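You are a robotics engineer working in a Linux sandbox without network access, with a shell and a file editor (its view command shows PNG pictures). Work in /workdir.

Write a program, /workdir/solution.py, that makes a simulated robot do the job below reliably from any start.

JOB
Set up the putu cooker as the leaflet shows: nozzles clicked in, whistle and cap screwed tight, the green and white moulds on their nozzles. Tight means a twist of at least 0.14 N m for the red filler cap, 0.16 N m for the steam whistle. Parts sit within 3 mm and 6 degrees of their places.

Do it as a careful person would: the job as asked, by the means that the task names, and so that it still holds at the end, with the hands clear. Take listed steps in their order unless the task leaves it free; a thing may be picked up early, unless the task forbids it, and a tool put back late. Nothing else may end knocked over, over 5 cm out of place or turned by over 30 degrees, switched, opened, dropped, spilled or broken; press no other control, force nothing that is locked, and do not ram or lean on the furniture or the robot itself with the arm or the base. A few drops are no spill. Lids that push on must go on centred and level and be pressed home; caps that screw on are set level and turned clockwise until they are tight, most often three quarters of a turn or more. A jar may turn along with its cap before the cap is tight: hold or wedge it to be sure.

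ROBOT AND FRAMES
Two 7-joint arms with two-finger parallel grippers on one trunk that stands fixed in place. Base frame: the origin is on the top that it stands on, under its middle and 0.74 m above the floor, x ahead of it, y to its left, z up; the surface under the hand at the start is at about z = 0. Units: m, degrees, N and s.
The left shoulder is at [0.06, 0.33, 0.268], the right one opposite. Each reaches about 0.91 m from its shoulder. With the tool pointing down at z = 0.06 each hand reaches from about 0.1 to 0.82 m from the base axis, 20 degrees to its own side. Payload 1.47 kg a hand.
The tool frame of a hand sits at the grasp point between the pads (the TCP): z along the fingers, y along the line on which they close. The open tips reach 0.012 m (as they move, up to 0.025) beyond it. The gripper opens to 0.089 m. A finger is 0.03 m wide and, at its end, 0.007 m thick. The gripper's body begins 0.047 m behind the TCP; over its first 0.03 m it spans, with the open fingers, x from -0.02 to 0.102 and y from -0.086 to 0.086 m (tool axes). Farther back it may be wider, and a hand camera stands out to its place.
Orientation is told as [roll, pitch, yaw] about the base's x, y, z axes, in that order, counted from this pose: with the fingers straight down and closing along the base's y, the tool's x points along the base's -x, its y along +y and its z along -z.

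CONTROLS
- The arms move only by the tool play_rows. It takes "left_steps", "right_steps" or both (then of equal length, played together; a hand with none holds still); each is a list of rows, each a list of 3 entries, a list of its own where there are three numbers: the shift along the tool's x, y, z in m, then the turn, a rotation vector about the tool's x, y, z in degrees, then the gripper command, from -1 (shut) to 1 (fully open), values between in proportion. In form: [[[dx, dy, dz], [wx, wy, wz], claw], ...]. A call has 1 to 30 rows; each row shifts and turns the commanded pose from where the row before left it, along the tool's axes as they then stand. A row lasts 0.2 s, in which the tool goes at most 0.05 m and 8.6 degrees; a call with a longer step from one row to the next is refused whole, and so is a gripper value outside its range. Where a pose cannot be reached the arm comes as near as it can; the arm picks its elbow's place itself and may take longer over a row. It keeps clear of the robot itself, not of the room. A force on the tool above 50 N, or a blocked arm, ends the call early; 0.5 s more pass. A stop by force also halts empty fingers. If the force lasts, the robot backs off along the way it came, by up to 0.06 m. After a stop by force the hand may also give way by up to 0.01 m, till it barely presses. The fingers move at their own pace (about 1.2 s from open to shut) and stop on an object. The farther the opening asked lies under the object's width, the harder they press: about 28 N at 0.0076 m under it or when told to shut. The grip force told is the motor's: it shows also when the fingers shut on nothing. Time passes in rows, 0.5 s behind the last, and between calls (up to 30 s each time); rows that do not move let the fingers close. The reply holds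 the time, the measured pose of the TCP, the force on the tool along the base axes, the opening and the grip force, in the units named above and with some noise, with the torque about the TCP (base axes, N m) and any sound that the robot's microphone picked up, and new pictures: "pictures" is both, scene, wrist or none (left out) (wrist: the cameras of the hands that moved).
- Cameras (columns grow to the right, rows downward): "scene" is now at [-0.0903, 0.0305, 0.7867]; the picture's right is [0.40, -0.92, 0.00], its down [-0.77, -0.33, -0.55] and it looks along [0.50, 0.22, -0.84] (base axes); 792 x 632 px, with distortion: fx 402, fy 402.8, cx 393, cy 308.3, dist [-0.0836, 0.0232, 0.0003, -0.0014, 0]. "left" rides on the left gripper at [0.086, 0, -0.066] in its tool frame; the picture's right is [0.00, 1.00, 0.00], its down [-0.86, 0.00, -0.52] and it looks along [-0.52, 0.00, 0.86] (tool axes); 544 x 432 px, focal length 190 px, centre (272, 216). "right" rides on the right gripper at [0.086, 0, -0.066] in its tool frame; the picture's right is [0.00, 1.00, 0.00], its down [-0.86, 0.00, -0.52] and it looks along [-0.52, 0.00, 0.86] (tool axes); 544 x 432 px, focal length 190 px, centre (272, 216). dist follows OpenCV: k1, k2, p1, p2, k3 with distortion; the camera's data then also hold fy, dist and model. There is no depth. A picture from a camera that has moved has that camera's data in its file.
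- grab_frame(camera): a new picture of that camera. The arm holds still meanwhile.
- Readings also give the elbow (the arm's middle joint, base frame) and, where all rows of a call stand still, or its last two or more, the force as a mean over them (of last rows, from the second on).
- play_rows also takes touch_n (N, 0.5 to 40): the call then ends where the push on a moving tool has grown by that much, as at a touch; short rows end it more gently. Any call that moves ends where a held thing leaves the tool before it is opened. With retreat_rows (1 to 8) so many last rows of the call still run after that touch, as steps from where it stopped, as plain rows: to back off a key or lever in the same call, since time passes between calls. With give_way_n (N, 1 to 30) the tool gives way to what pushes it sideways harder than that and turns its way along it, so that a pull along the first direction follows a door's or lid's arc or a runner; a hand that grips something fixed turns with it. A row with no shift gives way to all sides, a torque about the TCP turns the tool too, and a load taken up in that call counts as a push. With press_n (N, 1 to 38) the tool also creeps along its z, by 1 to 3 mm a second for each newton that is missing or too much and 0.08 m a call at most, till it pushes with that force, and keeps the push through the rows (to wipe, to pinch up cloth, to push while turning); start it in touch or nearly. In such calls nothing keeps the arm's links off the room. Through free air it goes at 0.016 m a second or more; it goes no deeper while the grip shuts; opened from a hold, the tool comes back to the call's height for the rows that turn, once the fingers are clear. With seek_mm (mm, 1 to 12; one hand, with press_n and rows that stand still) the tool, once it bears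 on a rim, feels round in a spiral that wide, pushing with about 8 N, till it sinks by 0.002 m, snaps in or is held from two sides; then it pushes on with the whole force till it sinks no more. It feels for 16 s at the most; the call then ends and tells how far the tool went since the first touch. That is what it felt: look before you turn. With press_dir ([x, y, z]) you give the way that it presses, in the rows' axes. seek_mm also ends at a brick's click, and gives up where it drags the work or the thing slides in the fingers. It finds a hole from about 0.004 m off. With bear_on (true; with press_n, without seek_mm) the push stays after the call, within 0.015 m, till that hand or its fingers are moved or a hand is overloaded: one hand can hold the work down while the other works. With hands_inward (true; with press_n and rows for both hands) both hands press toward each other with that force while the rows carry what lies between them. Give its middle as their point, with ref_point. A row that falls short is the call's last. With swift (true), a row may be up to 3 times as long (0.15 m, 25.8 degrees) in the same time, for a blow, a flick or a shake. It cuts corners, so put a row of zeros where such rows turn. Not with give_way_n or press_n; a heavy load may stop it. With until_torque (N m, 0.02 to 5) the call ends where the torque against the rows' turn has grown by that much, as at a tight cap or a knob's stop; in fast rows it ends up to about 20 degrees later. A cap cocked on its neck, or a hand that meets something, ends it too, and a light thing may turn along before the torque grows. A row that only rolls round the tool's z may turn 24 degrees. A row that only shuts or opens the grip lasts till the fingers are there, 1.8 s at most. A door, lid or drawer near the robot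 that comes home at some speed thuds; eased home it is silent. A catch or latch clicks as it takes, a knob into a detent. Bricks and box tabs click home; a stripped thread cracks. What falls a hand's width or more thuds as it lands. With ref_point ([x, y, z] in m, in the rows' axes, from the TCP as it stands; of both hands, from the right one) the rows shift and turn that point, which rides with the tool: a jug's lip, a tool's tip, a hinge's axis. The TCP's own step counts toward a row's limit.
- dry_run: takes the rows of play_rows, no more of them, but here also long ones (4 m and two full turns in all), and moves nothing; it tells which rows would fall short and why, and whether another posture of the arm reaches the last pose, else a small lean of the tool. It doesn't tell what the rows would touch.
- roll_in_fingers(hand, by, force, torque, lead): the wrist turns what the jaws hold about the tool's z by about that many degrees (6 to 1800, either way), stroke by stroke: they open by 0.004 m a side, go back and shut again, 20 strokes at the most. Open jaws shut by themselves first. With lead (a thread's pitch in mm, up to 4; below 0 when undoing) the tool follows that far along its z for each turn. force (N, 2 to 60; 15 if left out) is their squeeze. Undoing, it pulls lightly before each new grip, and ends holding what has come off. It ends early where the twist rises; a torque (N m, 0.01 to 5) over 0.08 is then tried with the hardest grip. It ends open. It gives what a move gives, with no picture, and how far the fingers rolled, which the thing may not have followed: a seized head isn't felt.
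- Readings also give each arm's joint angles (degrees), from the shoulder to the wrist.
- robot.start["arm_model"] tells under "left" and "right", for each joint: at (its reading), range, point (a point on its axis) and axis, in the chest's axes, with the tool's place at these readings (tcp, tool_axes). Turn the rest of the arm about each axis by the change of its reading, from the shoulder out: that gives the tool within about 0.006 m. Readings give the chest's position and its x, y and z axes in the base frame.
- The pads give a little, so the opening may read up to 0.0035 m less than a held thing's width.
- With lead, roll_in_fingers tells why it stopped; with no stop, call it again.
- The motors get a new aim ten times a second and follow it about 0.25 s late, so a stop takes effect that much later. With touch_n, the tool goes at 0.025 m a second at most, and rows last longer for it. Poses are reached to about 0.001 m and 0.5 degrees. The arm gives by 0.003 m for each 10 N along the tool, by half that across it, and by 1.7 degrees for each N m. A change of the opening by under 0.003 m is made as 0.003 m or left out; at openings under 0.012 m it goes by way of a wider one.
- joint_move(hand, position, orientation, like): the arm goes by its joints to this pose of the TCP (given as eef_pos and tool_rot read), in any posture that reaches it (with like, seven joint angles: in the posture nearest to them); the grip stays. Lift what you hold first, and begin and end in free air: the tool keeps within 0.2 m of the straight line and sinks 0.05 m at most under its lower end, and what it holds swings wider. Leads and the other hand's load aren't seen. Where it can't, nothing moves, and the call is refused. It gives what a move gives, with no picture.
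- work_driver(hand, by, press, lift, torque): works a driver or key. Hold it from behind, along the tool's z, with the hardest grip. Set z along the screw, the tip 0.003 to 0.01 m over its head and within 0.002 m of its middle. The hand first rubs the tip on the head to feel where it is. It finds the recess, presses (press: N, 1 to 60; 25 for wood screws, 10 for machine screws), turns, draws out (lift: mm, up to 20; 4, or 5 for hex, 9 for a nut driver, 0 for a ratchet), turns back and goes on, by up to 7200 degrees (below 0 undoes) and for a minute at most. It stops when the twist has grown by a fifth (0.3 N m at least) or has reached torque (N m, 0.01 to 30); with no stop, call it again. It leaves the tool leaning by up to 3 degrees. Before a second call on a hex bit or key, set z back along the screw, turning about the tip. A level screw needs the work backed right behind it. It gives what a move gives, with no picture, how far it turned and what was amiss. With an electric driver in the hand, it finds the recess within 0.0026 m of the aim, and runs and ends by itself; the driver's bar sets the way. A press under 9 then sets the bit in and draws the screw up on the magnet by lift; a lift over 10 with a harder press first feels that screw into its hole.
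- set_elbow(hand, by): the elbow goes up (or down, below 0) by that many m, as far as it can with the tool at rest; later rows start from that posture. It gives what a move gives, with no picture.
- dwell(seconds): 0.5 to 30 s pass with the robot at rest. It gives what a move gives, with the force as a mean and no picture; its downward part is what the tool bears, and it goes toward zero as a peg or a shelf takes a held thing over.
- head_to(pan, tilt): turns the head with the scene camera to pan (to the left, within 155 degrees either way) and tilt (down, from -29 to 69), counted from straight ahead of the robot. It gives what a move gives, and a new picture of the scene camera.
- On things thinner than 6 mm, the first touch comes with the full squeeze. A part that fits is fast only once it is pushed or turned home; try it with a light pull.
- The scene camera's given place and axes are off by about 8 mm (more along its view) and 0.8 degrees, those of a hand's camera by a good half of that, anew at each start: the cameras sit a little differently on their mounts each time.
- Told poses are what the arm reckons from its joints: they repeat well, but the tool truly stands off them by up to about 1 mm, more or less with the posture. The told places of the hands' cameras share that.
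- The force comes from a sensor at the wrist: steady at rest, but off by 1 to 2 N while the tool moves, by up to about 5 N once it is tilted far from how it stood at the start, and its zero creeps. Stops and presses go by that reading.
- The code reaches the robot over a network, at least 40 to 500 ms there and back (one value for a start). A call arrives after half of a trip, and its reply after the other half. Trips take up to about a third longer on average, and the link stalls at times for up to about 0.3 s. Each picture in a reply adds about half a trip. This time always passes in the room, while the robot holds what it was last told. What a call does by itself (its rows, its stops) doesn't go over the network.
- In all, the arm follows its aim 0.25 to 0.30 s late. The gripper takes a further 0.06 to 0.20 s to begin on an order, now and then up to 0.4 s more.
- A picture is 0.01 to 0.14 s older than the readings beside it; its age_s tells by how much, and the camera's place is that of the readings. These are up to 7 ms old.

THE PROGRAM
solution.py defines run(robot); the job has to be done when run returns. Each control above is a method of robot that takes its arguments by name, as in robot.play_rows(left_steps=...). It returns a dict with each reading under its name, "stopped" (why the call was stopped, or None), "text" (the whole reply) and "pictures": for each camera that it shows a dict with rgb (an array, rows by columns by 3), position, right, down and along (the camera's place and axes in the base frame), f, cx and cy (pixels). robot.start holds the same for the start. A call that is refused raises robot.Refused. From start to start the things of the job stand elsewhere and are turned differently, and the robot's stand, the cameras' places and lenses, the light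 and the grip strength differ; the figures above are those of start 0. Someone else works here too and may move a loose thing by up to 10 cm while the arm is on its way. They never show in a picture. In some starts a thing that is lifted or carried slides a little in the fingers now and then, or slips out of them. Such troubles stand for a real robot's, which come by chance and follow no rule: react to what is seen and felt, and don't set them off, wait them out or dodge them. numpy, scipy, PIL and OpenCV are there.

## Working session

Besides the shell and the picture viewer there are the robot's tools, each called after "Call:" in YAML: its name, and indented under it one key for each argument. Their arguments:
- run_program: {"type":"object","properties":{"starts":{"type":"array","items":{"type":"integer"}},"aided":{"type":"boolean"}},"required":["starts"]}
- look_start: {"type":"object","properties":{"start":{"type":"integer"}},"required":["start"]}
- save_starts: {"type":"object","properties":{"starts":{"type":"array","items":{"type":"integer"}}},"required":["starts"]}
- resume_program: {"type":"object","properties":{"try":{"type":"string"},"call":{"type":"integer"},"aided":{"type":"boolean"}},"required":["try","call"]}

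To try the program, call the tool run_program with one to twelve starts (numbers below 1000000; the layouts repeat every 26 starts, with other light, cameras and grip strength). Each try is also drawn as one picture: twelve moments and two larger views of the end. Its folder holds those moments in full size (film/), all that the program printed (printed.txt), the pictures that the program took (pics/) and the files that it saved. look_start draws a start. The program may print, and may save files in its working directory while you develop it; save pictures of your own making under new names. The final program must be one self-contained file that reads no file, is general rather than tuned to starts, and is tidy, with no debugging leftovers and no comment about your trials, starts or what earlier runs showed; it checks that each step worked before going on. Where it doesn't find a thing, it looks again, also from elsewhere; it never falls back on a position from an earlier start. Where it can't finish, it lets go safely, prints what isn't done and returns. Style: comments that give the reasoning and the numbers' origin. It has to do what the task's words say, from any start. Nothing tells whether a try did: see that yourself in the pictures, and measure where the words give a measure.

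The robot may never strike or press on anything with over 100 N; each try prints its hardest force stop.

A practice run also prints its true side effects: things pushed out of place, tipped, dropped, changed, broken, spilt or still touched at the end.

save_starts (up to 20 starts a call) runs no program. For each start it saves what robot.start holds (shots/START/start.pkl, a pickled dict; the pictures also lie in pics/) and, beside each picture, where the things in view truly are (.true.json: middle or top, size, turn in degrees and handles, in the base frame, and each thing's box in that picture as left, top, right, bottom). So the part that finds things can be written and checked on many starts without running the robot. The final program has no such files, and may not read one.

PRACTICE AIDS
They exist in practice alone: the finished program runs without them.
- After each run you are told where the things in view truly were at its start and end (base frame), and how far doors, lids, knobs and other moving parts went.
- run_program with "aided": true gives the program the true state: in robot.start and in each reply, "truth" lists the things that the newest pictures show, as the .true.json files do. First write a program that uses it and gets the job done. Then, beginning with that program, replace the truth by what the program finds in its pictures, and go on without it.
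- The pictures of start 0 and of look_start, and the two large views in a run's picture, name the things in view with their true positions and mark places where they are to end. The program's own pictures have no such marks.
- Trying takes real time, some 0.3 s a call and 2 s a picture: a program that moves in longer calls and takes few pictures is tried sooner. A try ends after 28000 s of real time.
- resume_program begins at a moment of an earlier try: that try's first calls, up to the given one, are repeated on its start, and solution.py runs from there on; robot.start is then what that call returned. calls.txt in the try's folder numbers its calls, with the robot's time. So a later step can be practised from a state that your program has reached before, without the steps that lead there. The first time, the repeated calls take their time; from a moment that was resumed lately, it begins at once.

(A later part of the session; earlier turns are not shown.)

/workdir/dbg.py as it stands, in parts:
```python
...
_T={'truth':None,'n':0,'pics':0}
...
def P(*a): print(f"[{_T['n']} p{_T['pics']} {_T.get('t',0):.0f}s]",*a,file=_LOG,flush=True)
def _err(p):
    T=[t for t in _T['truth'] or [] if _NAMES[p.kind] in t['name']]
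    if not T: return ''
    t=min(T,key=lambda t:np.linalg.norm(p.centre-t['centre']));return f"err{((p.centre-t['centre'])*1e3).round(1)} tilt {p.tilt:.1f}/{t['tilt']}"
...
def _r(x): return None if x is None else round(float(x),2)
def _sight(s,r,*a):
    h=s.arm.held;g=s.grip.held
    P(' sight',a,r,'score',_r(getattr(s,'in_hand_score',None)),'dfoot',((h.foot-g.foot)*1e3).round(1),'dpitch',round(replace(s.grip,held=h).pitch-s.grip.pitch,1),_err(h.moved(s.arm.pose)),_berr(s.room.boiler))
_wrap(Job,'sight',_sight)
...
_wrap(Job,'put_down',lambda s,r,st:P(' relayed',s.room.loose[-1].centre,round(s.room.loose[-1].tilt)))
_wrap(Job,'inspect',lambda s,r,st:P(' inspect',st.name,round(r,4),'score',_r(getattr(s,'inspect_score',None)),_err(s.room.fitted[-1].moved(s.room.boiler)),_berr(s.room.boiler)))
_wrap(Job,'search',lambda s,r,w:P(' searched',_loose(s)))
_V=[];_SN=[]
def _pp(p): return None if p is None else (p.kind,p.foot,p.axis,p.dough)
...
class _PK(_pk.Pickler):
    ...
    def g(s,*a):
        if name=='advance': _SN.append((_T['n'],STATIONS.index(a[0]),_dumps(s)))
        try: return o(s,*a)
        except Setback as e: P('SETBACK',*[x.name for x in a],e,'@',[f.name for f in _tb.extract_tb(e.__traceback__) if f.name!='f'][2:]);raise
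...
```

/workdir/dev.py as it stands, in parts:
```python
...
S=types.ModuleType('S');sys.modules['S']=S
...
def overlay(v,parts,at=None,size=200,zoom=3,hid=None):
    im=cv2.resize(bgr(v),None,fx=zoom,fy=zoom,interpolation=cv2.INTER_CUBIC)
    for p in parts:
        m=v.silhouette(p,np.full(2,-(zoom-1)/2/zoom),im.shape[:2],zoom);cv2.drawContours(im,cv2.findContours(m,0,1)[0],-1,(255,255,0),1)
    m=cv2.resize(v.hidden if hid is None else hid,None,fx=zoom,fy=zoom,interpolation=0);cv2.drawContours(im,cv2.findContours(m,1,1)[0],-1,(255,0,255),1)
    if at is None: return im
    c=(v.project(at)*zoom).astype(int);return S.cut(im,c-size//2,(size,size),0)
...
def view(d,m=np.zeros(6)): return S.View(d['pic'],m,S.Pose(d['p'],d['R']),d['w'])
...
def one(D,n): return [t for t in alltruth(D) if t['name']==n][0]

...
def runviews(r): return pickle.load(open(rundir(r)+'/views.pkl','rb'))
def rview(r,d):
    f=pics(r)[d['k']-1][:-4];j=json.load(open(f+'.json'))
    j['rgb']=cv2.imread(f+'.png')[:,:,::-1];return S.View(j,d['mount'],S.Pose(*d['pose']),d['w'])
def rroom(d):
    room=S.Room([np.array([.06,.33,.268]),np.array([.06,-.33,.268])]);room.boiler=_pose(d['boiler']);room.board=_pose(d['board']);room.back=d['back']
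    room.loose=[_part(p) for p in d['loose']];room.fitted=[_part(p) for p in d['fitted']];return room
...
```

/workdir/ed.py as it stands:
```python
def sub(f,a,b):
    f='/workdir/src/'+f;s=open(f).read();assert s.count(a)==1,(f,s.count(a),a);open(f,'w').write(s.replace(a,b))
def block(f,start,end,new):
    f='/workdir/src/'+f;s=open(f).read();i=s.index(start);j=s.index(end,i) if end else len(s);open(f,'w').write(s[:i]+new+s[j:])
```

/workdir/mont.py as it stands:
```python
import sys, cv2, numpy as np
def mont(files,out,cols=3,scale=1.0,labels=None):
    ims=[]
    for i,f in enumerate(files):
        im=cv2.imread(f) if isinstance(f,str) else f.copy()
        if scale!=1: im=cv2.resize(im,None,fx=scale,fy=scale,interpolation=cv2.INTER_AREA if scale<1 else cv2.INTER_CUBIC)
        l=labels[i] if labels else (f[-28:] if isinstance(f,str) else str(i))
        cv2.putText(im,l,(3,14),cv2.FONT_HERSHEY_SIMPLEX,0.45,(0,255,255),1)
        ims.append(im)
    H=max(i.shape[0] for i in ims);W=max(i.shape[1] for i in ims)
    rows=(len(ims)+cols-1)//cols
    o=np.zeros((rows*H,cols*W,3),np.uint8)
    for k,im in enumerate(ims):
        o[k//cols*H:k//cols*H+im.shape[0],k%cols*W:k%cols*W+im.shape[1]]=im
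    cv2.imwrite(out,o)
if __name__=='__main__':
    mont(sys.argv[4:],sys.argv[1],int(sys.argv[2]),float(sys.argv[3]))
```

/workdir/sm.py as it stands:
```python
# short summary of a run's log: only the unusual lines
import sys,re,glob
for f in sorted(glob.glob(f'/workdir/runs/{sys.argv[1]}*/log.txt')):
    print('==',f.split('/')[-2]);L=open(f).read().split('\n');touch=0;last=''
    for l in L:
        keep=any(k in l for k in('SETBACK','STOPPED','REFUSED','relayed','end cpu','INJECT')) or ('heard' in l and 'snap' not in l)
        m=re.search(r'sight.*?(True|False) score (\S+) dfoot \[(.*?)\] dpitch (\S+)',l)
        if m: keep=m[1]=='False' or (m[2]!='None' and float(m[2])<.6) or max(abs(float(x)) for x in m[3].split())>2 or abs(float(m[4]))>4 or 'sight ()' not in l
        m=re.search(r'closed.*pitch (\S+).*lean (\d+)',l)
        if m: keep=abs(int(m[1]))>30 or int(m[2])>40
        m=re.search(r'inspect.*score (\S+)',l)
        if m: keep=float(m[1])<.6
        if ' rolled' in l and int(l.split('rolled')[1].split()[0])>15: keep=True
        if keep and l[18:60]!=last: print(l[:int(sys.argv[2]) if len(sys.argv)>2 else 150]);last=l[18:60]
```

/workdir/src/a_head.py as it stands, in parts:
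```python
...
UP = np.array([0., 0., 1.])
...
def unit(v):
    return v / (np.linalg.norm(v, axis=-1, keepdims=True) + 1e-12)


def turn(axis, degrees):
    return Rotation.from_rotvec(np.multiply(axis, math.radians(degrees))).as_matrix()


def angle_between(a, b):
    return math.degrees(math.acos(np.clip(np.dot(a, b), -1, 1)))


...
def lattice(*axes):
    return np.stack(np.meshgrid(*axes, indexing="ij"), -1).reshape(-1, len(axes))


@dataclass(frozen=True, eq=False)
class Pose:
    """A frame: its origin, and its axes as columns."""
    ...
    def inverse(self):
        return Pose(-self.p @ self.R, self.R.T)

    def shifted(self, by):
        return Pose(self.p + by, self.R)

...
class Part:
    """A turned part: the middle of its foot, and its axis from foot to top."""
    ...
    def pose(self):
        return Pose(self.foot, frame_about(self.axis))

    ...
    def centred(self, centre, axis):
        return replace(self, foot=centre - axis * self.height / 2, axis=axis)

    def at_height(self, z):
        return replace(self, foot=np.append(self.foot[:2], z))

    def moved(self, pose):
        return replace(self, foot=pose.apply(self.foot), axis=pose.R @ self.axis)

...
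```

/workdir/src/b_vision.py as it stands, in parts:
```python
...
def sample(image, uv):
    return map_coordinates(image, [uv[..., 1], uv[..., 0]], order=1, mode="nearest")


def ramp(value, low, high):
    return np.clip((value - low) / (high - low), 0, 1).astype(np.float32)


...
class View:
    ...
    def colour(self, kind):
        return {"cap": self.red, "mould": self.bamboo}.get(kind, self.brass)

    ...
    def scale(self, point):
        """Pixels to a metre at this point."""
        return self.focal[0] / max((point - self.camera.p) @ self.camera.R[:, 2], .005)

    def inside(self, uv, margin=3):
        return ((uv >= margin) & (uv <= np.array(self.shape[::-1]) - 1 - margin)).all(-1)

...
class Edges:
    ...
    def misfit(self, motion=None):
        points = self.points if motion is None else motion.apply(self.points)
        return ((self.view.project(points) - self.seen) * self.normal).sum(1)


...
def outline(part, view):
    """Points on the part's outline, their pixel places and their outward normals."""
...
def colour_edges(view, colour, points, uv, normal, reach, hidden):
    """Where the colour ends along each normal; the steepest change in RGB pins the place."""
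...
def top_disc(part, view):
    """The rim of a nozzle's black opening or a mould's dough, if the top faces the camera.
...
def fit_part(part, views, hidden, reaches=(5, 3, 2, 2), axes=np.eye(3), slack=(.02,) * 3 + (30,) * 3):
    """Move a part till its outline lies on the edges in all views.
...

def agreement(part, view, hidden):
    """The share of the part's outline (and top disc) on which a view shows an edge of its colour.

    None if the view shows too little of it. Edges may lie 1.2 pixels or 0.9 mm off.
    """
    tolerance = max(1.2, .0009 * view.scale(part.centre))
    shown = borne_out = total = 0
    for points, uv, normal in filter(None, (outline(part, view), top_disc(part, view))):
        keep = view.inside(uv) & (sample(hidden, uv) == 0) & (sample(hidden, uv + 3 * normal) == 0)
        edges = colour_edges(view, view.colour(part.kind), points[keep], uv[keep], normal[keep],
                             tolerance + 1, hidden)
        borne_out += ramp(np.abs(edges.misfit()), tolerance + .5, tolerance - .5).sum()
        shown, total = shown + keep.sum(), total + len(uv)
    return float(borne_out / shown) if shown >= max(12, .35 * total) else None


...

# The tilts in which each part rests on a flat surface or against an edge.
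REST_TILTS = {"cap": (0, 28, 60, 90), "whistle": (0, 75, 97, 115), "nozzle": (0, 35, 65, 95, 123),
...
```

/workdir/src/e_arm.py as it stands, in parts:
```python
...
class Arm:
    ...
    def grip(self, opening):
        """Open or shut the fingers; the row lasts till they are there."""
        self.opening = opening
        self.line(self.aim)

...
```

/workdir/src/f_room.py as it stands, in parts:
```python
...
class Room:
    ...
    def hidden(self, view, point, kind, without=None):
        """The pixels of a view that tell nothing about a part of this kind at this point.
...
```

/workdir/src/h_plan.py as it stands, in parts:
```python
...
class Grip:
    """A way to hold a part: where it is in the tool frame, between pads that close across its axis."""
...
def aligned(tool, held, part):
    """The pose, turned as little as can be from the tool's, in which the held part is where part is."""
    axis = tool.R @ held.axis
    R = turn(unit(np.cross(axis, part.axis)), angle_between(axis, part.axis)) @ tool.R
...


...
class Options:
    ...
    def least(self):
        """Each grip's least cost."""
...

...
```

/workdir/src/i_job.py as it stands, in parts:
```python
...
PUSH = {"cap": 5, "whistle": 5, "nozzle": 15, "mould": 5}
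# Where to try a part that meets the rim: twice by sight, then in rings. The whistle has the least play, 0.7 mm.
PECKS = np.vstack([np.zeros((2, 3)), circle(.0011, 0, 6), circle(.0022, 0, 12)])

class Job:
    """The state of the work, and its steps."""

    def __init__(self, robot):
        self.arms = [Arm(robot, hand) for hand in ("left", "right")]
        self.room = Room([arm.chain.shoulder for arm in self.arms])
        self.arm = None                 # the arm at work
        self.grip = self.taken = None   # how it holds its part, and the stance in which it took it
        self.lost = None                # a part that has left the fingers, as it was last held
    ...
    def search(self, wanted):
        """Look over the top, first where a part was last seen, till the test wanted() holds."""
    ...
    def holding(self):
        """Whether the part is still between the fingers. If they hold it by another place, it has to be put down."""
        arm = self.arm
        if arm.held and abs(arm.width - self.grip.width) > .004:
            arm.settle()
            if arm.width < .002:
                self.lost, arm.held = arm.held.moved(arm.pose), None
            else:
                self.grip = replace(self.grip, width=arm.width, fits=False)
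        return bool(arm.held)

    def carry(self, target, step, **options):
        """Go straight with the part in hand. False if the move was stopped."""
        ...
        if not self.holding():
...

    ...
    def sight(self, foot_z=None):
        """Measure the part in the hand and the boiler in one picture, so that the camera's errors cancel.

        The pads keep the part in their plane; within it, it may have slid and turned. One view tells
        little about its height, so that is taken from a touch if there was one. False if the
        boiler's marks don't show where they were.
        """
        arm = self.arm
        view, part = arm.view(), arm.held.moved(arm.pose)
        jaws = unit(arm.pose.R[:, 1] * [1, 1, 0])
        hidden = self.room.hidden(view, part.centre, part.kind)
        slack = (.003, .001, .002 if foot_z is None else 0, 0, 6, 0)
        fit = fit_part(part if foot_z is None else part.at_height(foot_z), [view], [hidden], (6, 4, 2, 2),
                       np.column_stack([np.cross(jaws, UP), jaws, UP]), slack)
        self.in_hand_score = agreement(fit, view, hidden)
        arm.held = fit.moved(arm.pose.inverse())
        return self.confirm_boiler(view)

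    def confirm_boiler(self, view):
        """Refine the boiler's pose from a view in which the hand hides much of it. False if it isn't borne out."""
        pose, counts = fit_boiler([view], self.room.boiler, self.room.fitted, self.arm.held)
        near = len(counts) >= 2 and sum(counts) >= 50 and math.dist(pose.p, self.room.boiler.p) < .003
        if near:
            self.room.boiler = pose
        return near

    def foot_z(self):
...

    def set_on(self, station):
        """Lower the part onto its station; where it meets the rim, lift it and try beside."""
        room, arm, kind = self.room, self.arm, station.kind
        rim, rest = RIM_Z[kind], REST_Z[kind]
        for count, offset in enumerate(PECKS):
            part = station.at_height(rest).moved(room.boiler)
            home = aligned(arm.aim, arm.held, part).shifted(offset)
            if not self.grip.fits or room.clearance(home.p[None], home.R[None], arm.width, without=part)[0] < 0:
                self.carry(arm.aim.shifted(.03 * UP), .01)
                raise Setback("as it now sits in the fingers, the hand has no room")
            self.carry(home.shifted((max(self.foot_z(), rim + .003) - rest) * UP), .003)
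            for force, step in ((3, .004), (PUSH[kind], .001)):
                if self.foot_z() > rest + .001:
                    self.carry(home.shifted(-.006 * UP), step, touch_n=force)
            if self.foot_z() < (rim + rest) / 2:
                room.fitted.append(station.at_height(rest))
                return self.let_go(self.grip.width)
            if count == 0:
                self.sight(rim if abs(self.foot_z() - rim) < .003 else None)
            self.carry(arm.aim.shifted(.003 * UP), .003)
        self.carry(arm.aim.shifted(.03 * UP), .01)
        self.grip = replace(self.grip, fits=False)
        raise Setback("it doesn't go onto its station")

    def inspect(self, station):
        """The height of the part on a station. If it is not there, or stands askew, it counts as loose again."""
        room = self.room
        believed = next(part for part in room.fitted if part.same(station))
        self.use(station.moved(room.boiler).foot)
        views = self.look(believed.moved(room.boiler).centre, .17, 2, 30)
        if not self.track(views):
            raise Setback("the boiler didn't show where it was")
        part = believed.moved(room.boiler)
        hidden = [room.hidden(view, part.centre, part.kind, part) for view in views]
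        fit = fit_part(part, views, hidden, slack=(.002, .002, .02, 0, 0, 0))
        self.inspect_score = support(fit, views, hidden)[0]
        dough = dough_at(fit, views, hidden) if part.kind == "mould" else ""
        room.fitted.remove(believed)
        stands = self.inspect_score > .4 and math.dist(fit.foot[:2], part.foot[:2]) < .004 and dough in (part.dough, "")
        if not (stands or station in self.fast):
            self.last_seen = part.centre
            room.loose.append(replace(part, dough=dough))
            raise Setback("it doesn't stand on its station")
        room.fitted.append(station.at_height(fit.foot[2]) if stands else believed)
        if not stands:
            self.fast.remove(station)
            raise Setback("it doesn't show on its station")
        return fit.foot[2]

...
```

View /workdir/m.png

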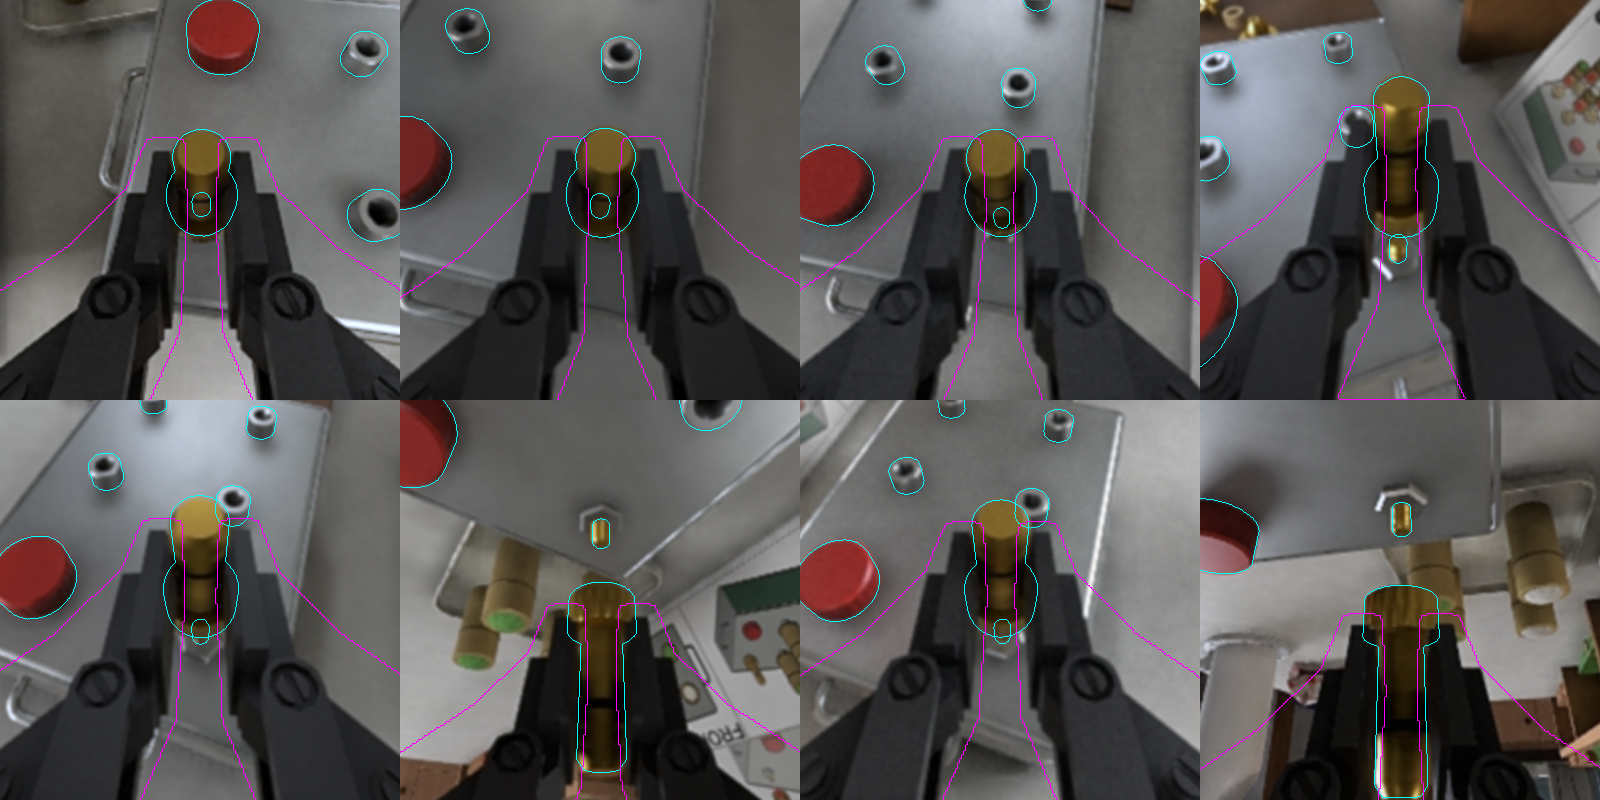

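```bash
cd /workdir && cat > t24.py <<'EOF'
from dev import *
N={'cap':'red filler cap','whistle':'steam whistle','nozzle':'steam nozzle','mould':'bamboo'}
def agree(part,view,hidden):
    tol=max(1.2,.0009*view.scale(part.centre));shown=b=0
    for points,uv,normal in filter(None,(S.outline(part,view),S.top_disc(part,view))):
        keep=view.inside(uv)&(S.sample(hidden,uv)==0)&(S.sample(hidden,uv+3*normal)==0)
        e=S.colour_edges(view,view.colour(part.kind),points[keep],uv[keep],normal[keep],tol+1,hidden)
        b+=S.ramp(np.abs(e.misfit()),tol+.5,tol-.5).sum();shown+=keep.sum()
    return b/max(shown,1),shown
def sights(runs):
    for r in runs:
        A=runviews(r);seen=set()
        for i,d in enumerate(A):
            if d['by'][-1]=='sight' and 'set_on' not in d['by'] and d['truth']:
                v=rview(r,d);room=rroom(d);p=S.Part(*d['held']).moved(v.tool)
                T=[t for t in d['truth'] if N[p.kind] in t['name']]
                if T: yield r,d,v,room,p,min(T,key=lambda t:np.linalg.norm(p.centre-t['centre']))
RUNS=['026_start5','026_start6','026_start7','026_start12','026_start3','026_start2','022_start0','022_start4']
if __name__=='__main__':
  rows=[]
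  for r,d,v,room,p,t in sights(RUNS):
    jaws=S.unit(v.tool.R[:,1]*[1,1,0]);h=room.hidden(v,p.centre,p.kind);ax=np.column_stack([np.cross(jaws,S.UP),jaws,S.UP])
    f=S.fit_part(p,[v],[h],(6,4,2,2),ax,(.003,.001,.002,0,6,0));a,b=agree(p,v,h),agree(f,v,h)
    pitch=S.Grip(S.Part(*d['held']),0,1).pitch
    rows.append(f"{p.kind} p{pitch:.0f} {r[4:]} prior {a[0]:.2f}/{a[1]} fit {b[0]:.2f}/{b[1]} dfoot {((f.foot-p.foot)@ax*1e3).round(1)} dt {S.angle_between(f.axis,p.axis):.1f} priorerr {((p.centre-t['centre'])@ax*1e3).round(1)} t{t['tilt']}")
  rows.sort();print('\n'.join([x for x in rows if not x.startswith('mould')]+[x for x in rows if x.startswith('mould')][::4]))
EOF
python3 t24.py
```

```text
cap p-40 start12 prior 0.91/70 fit 1.00/70 dfoot [-0.1  0.   0.4] dt 0.1 priorerr [-1.7  0.4  0.1] t1
cap p-40 start2 prior 0.83/72 fit 0.86/73 dfoot [-0.6  0.  -1.3] dt 5.3 priorerr [-1.6  0.3  0.8] t0
cap p-45 start2 prior 0.85/77 fit 0.88/75 dfoot [0.2 0.1 0.1] dt 0.0 priorerr [-0.5  1.  -1.1] t6
cap p0 start0 prior 0.98/54 fit 1.00/54 dfoot [ 0.3  0.  -0.2] dt 0.8 priorerr [-0.8 -0.1  0.1] t0
cap p0 start3 prior 0.93/55 fit 0.97/55 dfoot [-0.   0.1 -0.4] dt 1.0 priorerr [ 0.3 -0.5  0.2] t0
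cap p0 start4 prior 1.00/56 fit 1.00/55 dfoot [ 0.4  0.1 -0.1] dt 0.3 priorerr [-0.8  0.6  0.1] t0
cap p0 start5 prior 0.99/54 fit 1.00/54 dfoot [ 0.4 -0.  -0.1] dt 0.7 priorerr [-0.1 -0.3 -0.2] t0
cap p0 start6 prior 0.89/55 fit 0.92/55 dfoot [ 0.2 -0.  -0.3] dt 1.2 priorerr [-0.6 -0.3  0.7] t0
cap p0 start7 prior 0.97/52 fit 0.97/52 dfoot [-0.1 -0.1 -0.2] dt 0.4 priorerr [ 0.9  0.5 -0.6] t0
nozzle p-10 start0 prior 0.65/71 fit 0.67/71 dfoot [-0.2 -0.1 -0.3] dt 0.1 priorerr [0.7 0.3 0.2] t1
nozzle p-10 start2 prior 0.65/67 fit 0.66/67 dfoot [0.1 0.  0. ] dt 0.5 priorerr [0.3 0.1 0.1] t1
nozzle p-10 start3 prior 0.64/71 fit 0.74/70 dfoot [ 0.4  0.  -0.1] dt 0.6 priorerr [-0.9 -0.1  0.9] t1
nozzle p-10 start4 prior 0.71/74 fit 0.71/74 dfoot [ 0.4  0.1 -0.3] dt 0.1 priorerr [-1.   0.1  0.3] t1
nozzle p0 start0 prior 0.73/65 fit 0.84/65 dfoot [ 0.2 -0.  -0.1] dt 0.5 priorerr [-0.3 -0.2  0.4] t0
nozzle p0 start0 prior 0.84/69 fit 0.94/70 dfoot [ 0.3  0.  -0.1] dt 0.6 priorerr [ 0.1  0.1 -0.3] t0
nozzle p0 start12 prior 0.51/69 fit 0.81/67 dfoot [0.  0.  0.3] dt 1.1 priorerr [-0.4 -0.7  0.3] t0
nozzle p0 start12 prior 0.74/70 fit 0.92/68 dfoot [0.6 0.1 0.1] dt 0.2 priorerr [ 0.6 -0.2  0.3] t1
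nozzle p0 start2 prior 0.46/68 fit 0.91/65 dfoot [ 0.6 -0.2  0.3] dt 0.6 priorerr [ 0.8  0.3 -0.7] t0
nozzle p0 start3 prior 0.77/71 fit 0.90/70 dfoot [ 0.6 -0.1 -0.1] dt 0.1 priorerr [-0.4 -0.8  0.7] t1
nozzle p0 start3 prior 0.96/72 fit 0.95/73 dfoot [-0.3 -0.1 -0.1] dt 0.2 priorerr [0.8 0.6 0.4] t0
nozzle p0 start4 prior 0.71/71 fit 0.97/70 dfoot [ 0.7 -0.   0.2] dt 0.1 priorerr [-0.5  0.2  0.1] t0
nozzle p0 start4 prior 0.85/72 fit 0.91/70 dfoot [0.4 0.1 0.1] dt 0.0 priorerr [-0.7 -0.2  0.7] t0
nozzle p0 start4 prior 0.90/71 fit 0.91/71 dfoot [ 0.2  0.2 -0.1] dt 0.2 priorerr [-0.3 -0.2 -0. ] t1
nozzle p0 start5 prior 0.32/69 fit 0.46/78 dfoot [3.7 0.  0.2] dt 9.4 priorerr [-0.2 -0.   1.3] t0
nozzle p0 start5 prior 0.88/69 fit 0.94/67 dfoot [ 0.5  0.2 -0.2] dt 0.7 priorerr [ 0.9 -0.9 -0.1] t1
nozzle p0 start5 prior 0.95/69 fit 0.93/69 dfoot [ 0.2  0.1 -0.1] dt 0.5 priorerr [-0.5  0.4  0.4] t1
nozzle p0 start5 prior 0.97/69 fit 0.98/70 dfoot [ 0.1 -0.2  0. ] dt 0.2 priorerr [-0.2 -0.2  0.8] t1
nozzle p0 start6 prior 0.77/72 fit 0.96/71 dfoot [0.6 0.2 0.1] dt 0.0 priorerr [ 0.6  0.1 -0.4] t0
nozzle p0 start6 prior 0.89/72 fit 0.97/71 dfoot [ 0.   0.2 -0. ] dt 0.4 priorerr [ 1.1  0.1 -0.2] t0
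nozzle p0 start6 prior 0.96/70 fit 0.97/71 dfoot [-0.3  0.2 -0.2] dt 0.1 priorerr [ 0.9  0.1 -0.2] t1
nozzle p0 start6 prior 0.99/72 fit 0.98/73 dfoot [ 0.1 -0.  -0.2] dt 0.3 priorerr [1.3 0.1 0.3] t1
nozzle p0 start7 prior 0.67/69 fit 0.92/67 dfoot [0.6 0.1 0.2] dt 0.5 priorerr [-0.5 -0.3  0.7] t0
nozzle p0 start7 prior 0.69/71 fit 0.92/70 dfoot [ 0.1 -0.6 -0.1] dt 0.2 priorerr [ 0.5  0.2 -0.2] t1
nozzle p10 start0 prior 0.61/76 fit 0.91/79 dfoot [-0.5 -0.1 -0.3] dt 0.4 priorerr [0.9 0.4 0.1] t0
nozzle p10 start2 prior 0.85/84 fit 0.92/81 dfoot [0.3 0.1 0.3] dt 0.0 priorerr [-0.4 -0.3 -0.1] t1
nozzle p10 start7 prior 0.93/77 fit 0.97/76 dfoot [ 0.6 -0.  -0. ] dt 0.7 priorerr [-0.2 -0.2  0.6] t1
nozzle p20 start12 prior 0.67/85 fit 0.88/111 dfoot [-1.3  0.1 -0.1] dt 2.1 priorerr [ 1.  -0.7 -0.2] t2
nozzle p20 start12 prior 0.69/88 fit 0.80/108 dfoot [-0.4 -0.1 -0.3] dt 1.4 priorerr [ 0.1 -0.5  0.7] t1
nozzle p20 start2 prior 0.61/90 fit 0.79/81 dfoot [-0.5 -0.1  0. ] dt 2.6 priorerr [ 0.5 -0.  -0.2] t2
nozzle p20 start7 prior 0.64/86 fit 0.74/112 dfoot [-0.7 -0.  -0.4] dt 1.2 priorerr [ 0.4 -0.7  0.5] t1
whistle p-20 start2 prior 0.54/27 fit 0.60/24 dfoot [ 0.8 -0.1  0.1] dt 0.7 priorerr [-0.8  0.1  0.2] t0
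whistle p-30 start4 prior 0.72/40 fit 0.90/47 dfoot [0.2 0.2 0.5] dt 1.1 priorerr [-0.   0.2  0.1] t0
whistle p60 start5 prior 0.61/17 fit 1.00/10 dfoot [-2.   0.   0.1] dt 2.0 priorerr [ 0.1 -0.2  0.7] t0
whistle p60 start6 prior 0.61/18 fit 0.98/12 dfoot [-1.4 -0.   0. ] dt 1.6 priorerr [0.5 0.5 0.6] t0
whistle p60 start7 prior 0.83/18 fit 0.81/18 dfoot [-0.7 -0.   0. ] dt 0.7 priorerr [ 0.8 -0.6 -0.6] t1
whistle p70 start0 prior 0.94/23 fit 0.94/22 dfoot [ 0.1  0.  -0.1] dt 0.0 priorerr [-0.1  0.4  1.2] t1
whistle p70 start3 prior 0.82/24 fit 0.96/23 dfoot [ 0.2  0.  -0.1] dt 0.4 priorerr [-0.2 -0.5  1. ] t1
whistle p80 start12 prior 0.85/32 fit 0.97/31 dfoot [-0.4 -0.3  0.1] dt 0.1 priorerr [0.9 0.5 0.4] t0
mould p-10 start4 prior 0.75/103 fit 0.77/103 dfoot [-0.6  0.2  0.2] dt 0.3 priorerr [ 0.3  0.1 -2.3] t0
mould p0 start0 prior 0.82/98 fit 0.97/100 dfoot [ 0.8 -0.1  0.1] dt 0.0 priorerr [ 0.1  0.1 -2.4] t0
mould p0 start12 prior 0.85/112 fit 0.91/112 dfoot [0.1 0.  0.1] dt 0.4 priorerr [-1.  -0.3 -1.2] t1
mould p0 start2 prior 0.69/99 fit 0.93/100 dfoot [-0.2  0.   0.6] dt 0.5 priorerr [ 0.3 -0.2 -2.9] t0
mould p0 start3 prior 0.92/110 fit 0.92/110 dfoot [-0.3  0.1 -0. ] dt 0.5 priorerr [-0.   0.5 -1.9] t0
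mould p0 start5 prior 0.70/107 fit 0.80/109 dfoot [ 0.2  0.2 -0.7] dt 0.1 priorerr [ 0.  -0.1 -0.9] t0
mould p0 start6 prior 0.67/109 fit 0.94/112 dfoot [-0.8  0.3 -0.5] dt 0.3 priorerr [ 0.1 -0.1 -0.7] t0
mould p0 start7 prior 0.78/112 fit 0.91/112 dfoot [-0.6 -0.  -0.2] dt 0.2 priorerr [ 0.4 -0.7 -1.2] t0
```

```bash
cd /workdir && cat > /tmp/e6.py <<'EOF'
from ed import *
sub('b_vision.py','def agreement(part, view, hidden):','def agreement(part, view, hidden, least=.35):')
sub('b_vision.py','None if the view shows too little of it. Edges','None if the view shows less of it than the share least, or under 12 points. Edges')
sub('b_vision.py','''    None if the view shows less of it than the share least, or under 12 points. Edges may lie 1.2 pixels or 0.9 mm off.
''','''    Edges may lie 1.2 pixels or 0.9 mm off. None if the view shows under 12 points of it, or
    less than the share least.
''')
sub('b_vision.py','max(12, .35 * total)','max(12, least * total)')
sub('b_vision.py','''# The tilts in which each part rests on a flat surface or against an edge.''','''def fit_held(part, view, hidden, height_known):
    """Where a part sits between level jaws, if it may have slid and turned in their plane.

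    The grasp tells its place to within 1 mm, and the few edges between the fingers can mislead.
    So a larger move counts only if the view bears it out far better.
    """
    jaws = unit(view.tool.R[:, 1] * [1, 1, 0])
    axes = np.column_stack([np.cross(jaws, UP), jaws, UP])

    def fitted(ahead, up, tilt):
        guess = part.centred(part.centre + axes @ [ahead, 0, up], turn(jaws, tilt) @ part.axis)
        fit = fit_part(guess, [view], [hidden], (4, 2, 2), axes, (.003, .001, 0 if height_known else .003, 0, 6, 0))
        moved = max(math.dist(fit.foot, part.foot), math.dist(fit.top, part.top))
        return (agreement(fit, view, hidden, .15) or 0) - 15 * moved, moved, fit

    best = fitted(0, 0, 0)
    if best[0] < .6:
        guesses = product((-.004, 0, .004), (0,) if height_known else (-.008, -.004, 0, .004), (-10, 0, 10))
        best = max([best] + [fitted(*guess) for guess in guesses], key=lambda entry: entry[0])
    score, moved, fit = best
    return fit if moved < .001 or score > max(.5, (agreement(part, view, hidden, 0) or 0) + .3) else part


# The tilts in which each part rests on a flat surface or against an edge.''')
EOF
python3 /tmp/e6.py; cat > t25.py <<'EOF'
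from t24 import *
rng=np.random.default_rng(0);res={};t0=time.time()
for r,d,v,room,p,t in sights(RUNS):
    if p.kind=='mould' and rng.random()<.7 or p.kind=='nozzle' and rng.random()<.4 and d['n']!=347: continue
    jaws=S.unit(v.tool.R[:,1]*[1,1,0]);h=room.hidden(v,p.centre,p.kind);ax=np.column_stack([np.cross(jaws,S.UP),jaws,S.UP])
    pitch=S.Grip(S.Part(*d['held']),0,1).pitch
    f0=S.fit_held(p,v,h,False);line=f"{p.kind[:3]} p{pitch:.0f} {r[9:]} none {((f0.foot-p.foot)@ax*1e3).round(1)[[0,2]]} {S.angle_between(f0.axis,p.axis):.0f} |"
    for dx,dz,dt in ((0,.003,0),(.003,0,0),(0,.006,0),(-.002,.002,8),(.003,.002,-12)):
        q=f0.centred(f0.centre+ax@[dx,0,dz],S.turn(jaws,dt)@f0.axis);f=S.fit_held(q,v,h,False)
        line+=' KEPT      ' if f is q else f" {((f.foot-f0.foot)@ax*1e3)[0]:4.1f},{((f.foot-f0.foot)@ax*1e3)[2]:4.1f},{S.angle_between(f.axis,f0.axis):.0f}"
    res[line]=1
print('\n'.join(sorted(res)),time.time()-t0)
EOF
python3 t25.py
```

```text
cap p-40 12 none [-0.1  0.4] 0 | -0.1,-0.0,0  2.5,-0.1,0 -0.1,-0.0,0 -1.7, 0.1,0  3.3,-0.3,1
cap p-40 2 none [0.3 0.1] 1 |  3.6,-2.3,5  2.7,-0.5,1  3.7,-2.4,5 -1.6, 0.4,0  6.5,-2.9,4
cap p-45 2 none [0.2 0.1] 0 |  0.1, 0.0,0  3.1,-0.3,1 -0.2, 0.2,1 -2.0, 0.3,1  3.3,-0.3,1
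cap p0 0 none [ 0.5 -0.4] 1 | -0.3, 0.3,1  1.2,-1.1,1 -0.3, 0.3,1 -2.6, 2.3,6  1.4,-1.3,2
cap p0 3 none [ 0.2 -0.6] 1 | -0.2, 0.2,1  1.1,-1.0,1 -0.3, 0.3,1 -2.6, 2.4,6  1.4,-1.3,2
cap p0 4 none [ 0.4 -0.1] 0 | -0.3, 0.3,1  0.8,-0.7,1 -1.6, 1.5,2 -2.5, 2.3,6  1.1,-1.0,2
cap p0 5 none [ 0.5 -0.2] 1 | -0.4, 0.4,1  0.8,-0.7,1 -1.7, 1.6,2 -2.6, 2.4,6  1.1,-1.1,2
cap p0 6 none [ 0.4 -0.4] 1 |  0.0,-0.1,2  1.2,-1.1,0 -0.3, 0.3,1 -2.6, 2.4,6  2.5,-2.2,3
cap p0 7 none [ 0.  -0.3] 0 | -0.5, 0.5,1  1.0,-0.8,1 -2.3, 2.0,3 -2.7, 2.4,6  1.1,-1.0,2
mou p0 0 none [-0.6 -0.4] 0 | -0.2, 0.3,0  0.4,-0.3,0 -0.3, 0.3,0 -1.1, 0.7,0  0.8, 1.5,4
mou p0 0 none [0.1 0.2] 0 | KEPT       KEPT       KEPT       -1.9, 2.3,7 KEPT      
mou p0 2 none [-0.9 -0.2] 1 | KEPT        0.6,-0.5,0 KEPT       KEPT       KEPT      
mou p0 3 none [-0.3 -0. ] 0 | KEPT        0.6,-0.4,0  0.2, 0.2,0 -1.6, 0.6,1  0.5, 1.7,4
mou p0 5 none [-0.1  0.3] 0 | -0.2, 0.4,0  0.4,-0.2,0 -0.1, 0.3,0 -0.9, 0.7,0  0.2, 1.2,2
mou p0 5 none [-0.1  0.3] 0 | KEPT       KEPT       KEPT       KEPT       KEPT      
mou p0 5 none [0. 0.] 0 |  0.3,-1.4,0  1.1,-2.0,0  0.5,-1.8,1 -0.8, 0.6,0  1.3,-2.2,0
mou p0 6 none [-0.6 -0.7] 0 | KEPT        0.7,-0.6,0  0.4, 0.0,0 -2.2, 0.8,1  0.3, 1.8,5
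mou p0 6 none [-0.9 -0.2] 0 | KEPT        0.2,-0.2,0 -0.1,-0.3,0 KEPT        0.8,-0.7,0
noz p-10 0 none [-0.1 -0.4] 0 | -0.3, 0.5,0  1.6,-1.0,0 -2.8,-1.4,9 -4.5, 0.6,7  3.1,-1.6,1
noz p-10 2 none [0.1 0. ] 1 | -0.2, 0.3,0  2.2,-1.0,0 -3.5,-0.3,9 -4.6, 0.8,7  3.1, 3.0,11
noz p-10 4 none [ 0.4 -0.4] 0 |  0.1, 0.0,0  1.6,-0.8,1 -1.2, 0.8,0 -4.3, 0.7,7  3.0,-1.4,2
noz p0 12 none [-0.   0.5] 1 | -0.3, 0.6,1  0.6,-0.5,0 -7.2, 2.0,11  1.9,-1.3,1  0.1, 0.1,0
noz p0 12 none [0.6 0.1] 0 | -0.0, 0.5,1  2.0,-1.2,1 -4.6,-0.4,11 -4.2, 0.3,7  5.2, 1.5,11
noz p0 2 none [0.5 0.5] 0 | -0.1, 1.1,1  2.4,-1.3,1  1.1,-1.1,0 -4.4, 0.7,7  5.4, 1.5,11
noz p0 3 none [ 0.6 -0.2] 0 |  0.8,-0.8,0  2.3,-1.5,1  1.4,-1.4,1 -4.4, 0.5,7  5.3, 1.4,11
noz p0 3 none [-0.3 -0.1] 0 | -0.2, 0.6,1  0.4,-0.4,0 -0.2, 0.6,1 -3.7,-0.1,7 KEPT      
noz p0 4 none [0.4 0.2] 0 |  0.0, 0.7,1  0.9,-0.5,1  2.1, 2.3,7 -4.2, 0.4,8  5.2, 1.5,10
noz p0 5 none [0. 0.] 0 | KEPT       KEPT       -4.3, 6.0,0 KEPT        5.6, 3.2,19
noz p0 5 none [0.1 0. ] 0 | -0.0, 0.7,1  0.5,-0.3,0  1.9, 2.2,7 -3.9, 0.1,7  2.4, 2.0,8
noz p0 6 none [ 0.2 -0.2] 0 | -0.2, 0.6,1  1.6,-0.9,1 -0.0, 0.5,1 -4.0, 0.3,7  4.2, 1.5,9
noz p0 6 none [-0.3 -0.2] 0 | -0.3, 0.6,1  0.6,-0.5,0 -0.3, 0.6,1 -4.0, 0.1,7  5.8, 1.2,11
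noz p0 6 none [0.6 0.1] 0 | -0.1, 0.5,1  2.1,-1.2,1  1.0,-1.0,0 -4.0, 0.2,7  4.6, 1.5,10
noz p0 7 none [ 0.1 -0.1] 0 | -0.1, 0.7,1  1.2,-0.7,0 -4.8,-0.2,10 -4.1, 0.2,7  5.6, 1.5,11
noz p0 7 none [0.5 0.3] 0 |  0.0, 0.5,1  2.2,-1.2,1  3.3, 2.1,9 -4.2, 0.3,7  5.3, 1.4,11
noz p10 0 none [-0.4 -0.6] 0 | -0.4, 1.1,1  0.2,-0.6,0 -0.3, 0.8,1 -1.4, 1.0,1  1.4,-2.0,0
noz p10 7 none [ 0.6 -0. ] 1 | -0.1, 1.2,1  0.7,-0.5,1  0.7, 1.7,4 -0.7, 1.5,1 KEPT      
noz p20 12 none [-0.3 -0.4] 1 | -0.4, 0.4,0  0.6,-1.0,0 -0.5, 0.5,0 -3.2, 1.2,4  1.7,-2.6,0
whi p-20 2 none [0.8 0. ] 1 | -0.7,-0.7,10  1.2,-1.1,10 -0.5,-0.8,10 KEPT        0.9,-0.8,3
whi p-30 4 none [0. 0.] 0 |  0.2, 0.5,1  3.1, 0.5,0  0.2, 0.5,1 -0.3, 0.6,3  4.0, 0.6,11
whi p60 5 none [0. 0.] 0 |  9.4, 3.1,9  1.2, 4.2,1 KEPT       -17.4,-0.0,19  9.9, 2.0,11
whi p60 6 none [0. 0.] 0 | KEPT        8.4, 0.1,9 KEPT       KEPT       13.1, 3.1,13
whi p60 7 none [-0.2  0. ] 0 |  0.2, 2.8,1 -1.1,-0.2,1 -9.8, 6.4,12 -1.0,-2.3,0 -0.7,-2.1,0
whi p70 0 none [ 0.1 -0.1] 0 | -3.9,-5.1,0 -1.1,-3.5,1 -3.6,-2.8,2 KEPT       10.0, 1.5,10
whi p70 3 none [ 0.2 -0.3] 0 | -0.1,-0.8,0 -0.3,-0.4,0 -0.4,-1.6,1 KEPT       10.0, 1.6,10
whi p80 12 none [-0.4  0.1] 0 |  0.6, 1.6,1  2.7, 0.9,2 -0.3,-1.3,1 -6.1, 2.1,8  9.3, 0.6,10 76.12854170799255
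```

```bash
cd /workdir && cat > t26.py <<'EOF'
from t24 import *
ims=[]
for r,d,v,room,p,t in sights(['026_start5']):
    if p.kind=='nozzle':
        h=room.hidden(v,p.centre,p.kind);ims.append(overlay(v,[p],p.centre,400,4,h));print(d['n'],t['centre'],t['foot_top_z'],p.centre,p.foot,d['w'])
cv2.imwrite('m.png',np.hstack(ims))
EOF
python3 t26.py
```

```text
300 [0.289, 0.104, 0.148] [0.129, 0.167] [0.2893 0.104  0.1488] [0.2893 0.1039 0.13  ] 0.0232
347 [0.355, 0.077, 0.147] [0.129, 0.166] [0.3551 0.0768 0.1483] [0.3551 0.0768 0.1295] 0.0232
394 [0.258, 0.03, 0.148] [0.129, 0.166] [0.2585 0.0296 0.1484] [0.2586 0.0297 0.1296] 0.0227
446 [0.326, 0.003, 0.148] [0.129, 0.167] [0.3249 0.0023 0.1479] [0.3249 0.0024 0.1291] 0.0227
```

View /workdir/m.png

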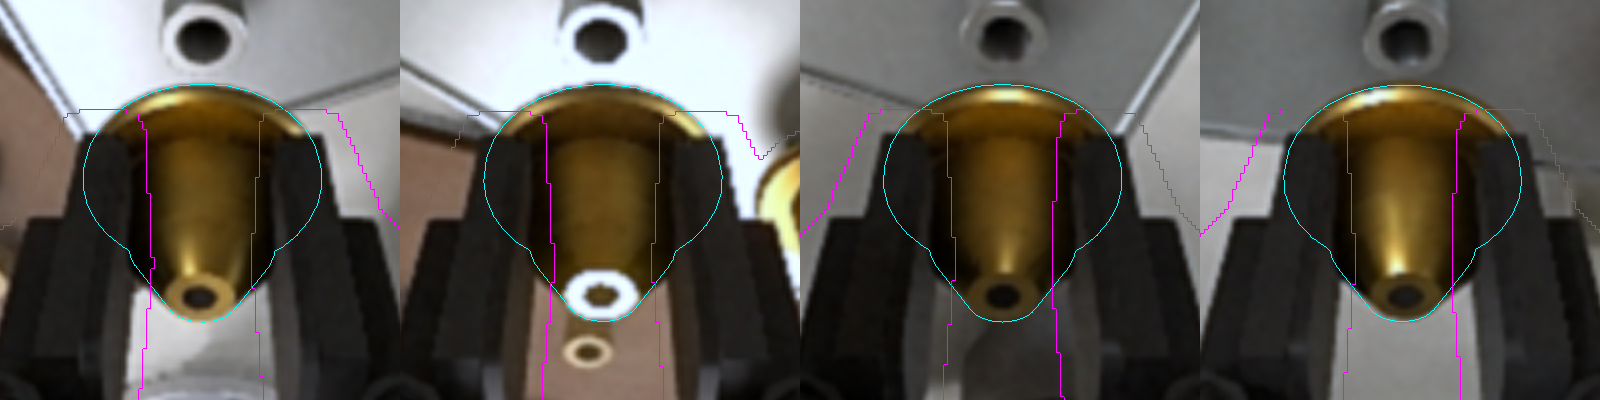

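```bash
cd /workdir && cat > /tmp/e7.py <<'EOF'
from ed import *
block('i_job.py','# Where to try a part that meets the rim','class Job','''# Where to try a part that meets the rim, in steps of about its play: twice by sight, then beside
# that. The pads fix its place across the jaws, so most of the tries lie along them.
PECKS = [np.zeros(2)] + sorted(lattice(range(-4, 5), range(-1, 2)), key=lambda step: math.hypot(step[0], 2.2 * step[1]))
PLAY = {"cap": .0012, "whistle": .001, "nozzle": .0015, "mould": .003}


''')
block('i_job.py','        The pads keep the part in their plane','    def confirm_boiler','''        One view tells little about the part's height, so that is taken from a touch if there was
        one. False if the boiler's marks don't show where they were.
        """
        arm = self.arm
        view, part = arm.view(), arm.held.moved(arm.pose)
        hidden = self.room.hidden(view, part.centre, part.kind)
        fit = fit_held(part.at_height(foot_z or part.foot[2]), view, hidden, height_known=bool(foot_z))
        arm.held = fit.moved(arm.pose.inverse())
        return self.confirm_boiler(view)

''')
sub('i_job.py','''        for count, offset in enumerate(PECKS):
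            part = station.at_height(rest).moved(room.boiler)
            home = aligned(arm.aim, arm.held, part).shifted(offset)
''','''        for count, peck in enumerate(PECKS):
            part = station.at_height(rest).moved(room.boiler)
            home = aligned(arm.aim, arm.held, part).shifted(level_axes(arm.aim)[:, :2] @ peck * PLAY[kind])
''')
sub('i_job.py','''            self.carry(arm.aim.shifted(.003 * UP), .003)
''','''            # High enough to come free even if it has slid, and is in after all.
            self.carry(arm.aim.shifted((rim - rest) * UP), .004)
''')
sub('i_job.py','''            self.carry(home.shifted((max(self.foot_z(), rim + .003) - rest) * UP), .003)
''','''            self.carry(home.shifted((max(self.foot_z(), rim + .006) - rest) * UP), .003)
''')
sub('b_vision.py','''    jaws = unit(view.tool.R[:, 1] * [1, 1, 0])
    axes = np.column_stack([np.cross(jaws, UP), jaws, UP])

''','''    axes = level_axes(view.tool)

''')
sub('b_vision.py','turn(jaws, tilt)','turn(axes[:, 1], tilt)')
sub('a_head.py','''@dataclass(frozen=True, eq=False)
class Part:''','''def level_axes(tool):
    """Level axes along the pads and across them, and the vertical, as columns."""
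    jaws = unit(tool.R[:, 1] * [1, 1, 0])
    return np.column_stack([np.cross(jaws, UP), jaws, UP])


@dataclass(frozen=True, eq=False)
class Part:''')
sub('i_job.py','''        if arm.held and abs(arm.width - self.grip.width) > .004:''','''        if arm.held and (abs(arm.width - self.grip.width) > .004 or "left the tool" in (arm.stopped or "")):''')
sub('i_job.py','''        self.inspect_score = support(fit, views, hidden)[0]
''','')
sub('i_job.py','''        stands = self.inspect_score > .4 and math.dist(fit.foot[:2], part.foot[:2]) < .004 and dough in (part.dough, "")
''','''        stands = (support(fit, views, hidden)[0] > .4 and math.dist(fit.foot[:2], part.foot[:2]) < .004
                  and dough in (part.dough, ""))
''')
s=open('dbg.py').read()
s=s.replace("""P(' sight',a,r,'score',_r(getattr(s,'in_hand_score',None)),""","""P(' sight',a,r,'prior',_err(g.moved(s.arm.pose)),'score',_r(_T.get('agree')),""")
s=s.replace("""'score',_r(getattr(s,'inspect_score',None))""","""'score',_r(_T.get('support'))""")
s=s.replace("_V=[];_SN=[]","""_sup,_fh=support,fit_held
def support(*a):
    r=_sup(*a);_T['support']=r[0];return r
def fit_held(p,v,h,**k):
    r=_fh(p,v,h,**k);_T['agree']=agreement(r,v,h,0);return r
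_V=[];_SN=[]""")
open('dbg.py','w').write(s)
s=open('sm.py').read()
s=s.replace("""        m=re.search(r'closed""","""        m=re.search(r'prior err\\[(.*?)\\] tilt (\\S+)/(\\S+)',l)
        if m: e=[float(x) for x in m[1].split()];keep=keep or max(abs(e[0]),abs(e[1]))>2 or not -4<e[2]<2.2 or abs(float(m[2])-float(m[3]))>4
        if 'touch 3' in l: touch+=1
        if 'inspect' in l or 'closed' in l:
            if touch>2: print('   pecks',touch)
            touch=0
        m=re.search(r'closed""").replace("sight.*?(True|False) score","sight.*?(True|False) .*?score").replace('else 150','else 190')
open('sm.py','w').write(s)
EOF
python3 /tmp/e7.py; python3 build.py dbg.py; python3 -c "
from dev import *
print(np.array(S.PECKS).tolist())"
```

```text
2122 lines
[[0.0, 0.0], [0.0, 0.0], [-1.0, 0.0], [1.0, 0.0], [-2.0, 0.0], [2.0, 0.0], [0.0, -1.0], [0.0, 1.0], [-1.0, -1.0], [-1.0, 1.0], [1.0, -1.0], [1.0, 1.0], [-2.0, -1.0], [-2.0, 1.0], [2.0, -1.0], [2.0, 1.0], [-3.0, 0.0], [3.0, 0.0], [-3.0, -1.0], [-3.0, 1.0], [3.0, -1.0], [3.0, 1.0], [-4.0, 0.0], [4.0, 0.0], [-4.0, -1.0], [-4.0, 1.0], [4.0, -1.0], [4.0, 1.0]]
```

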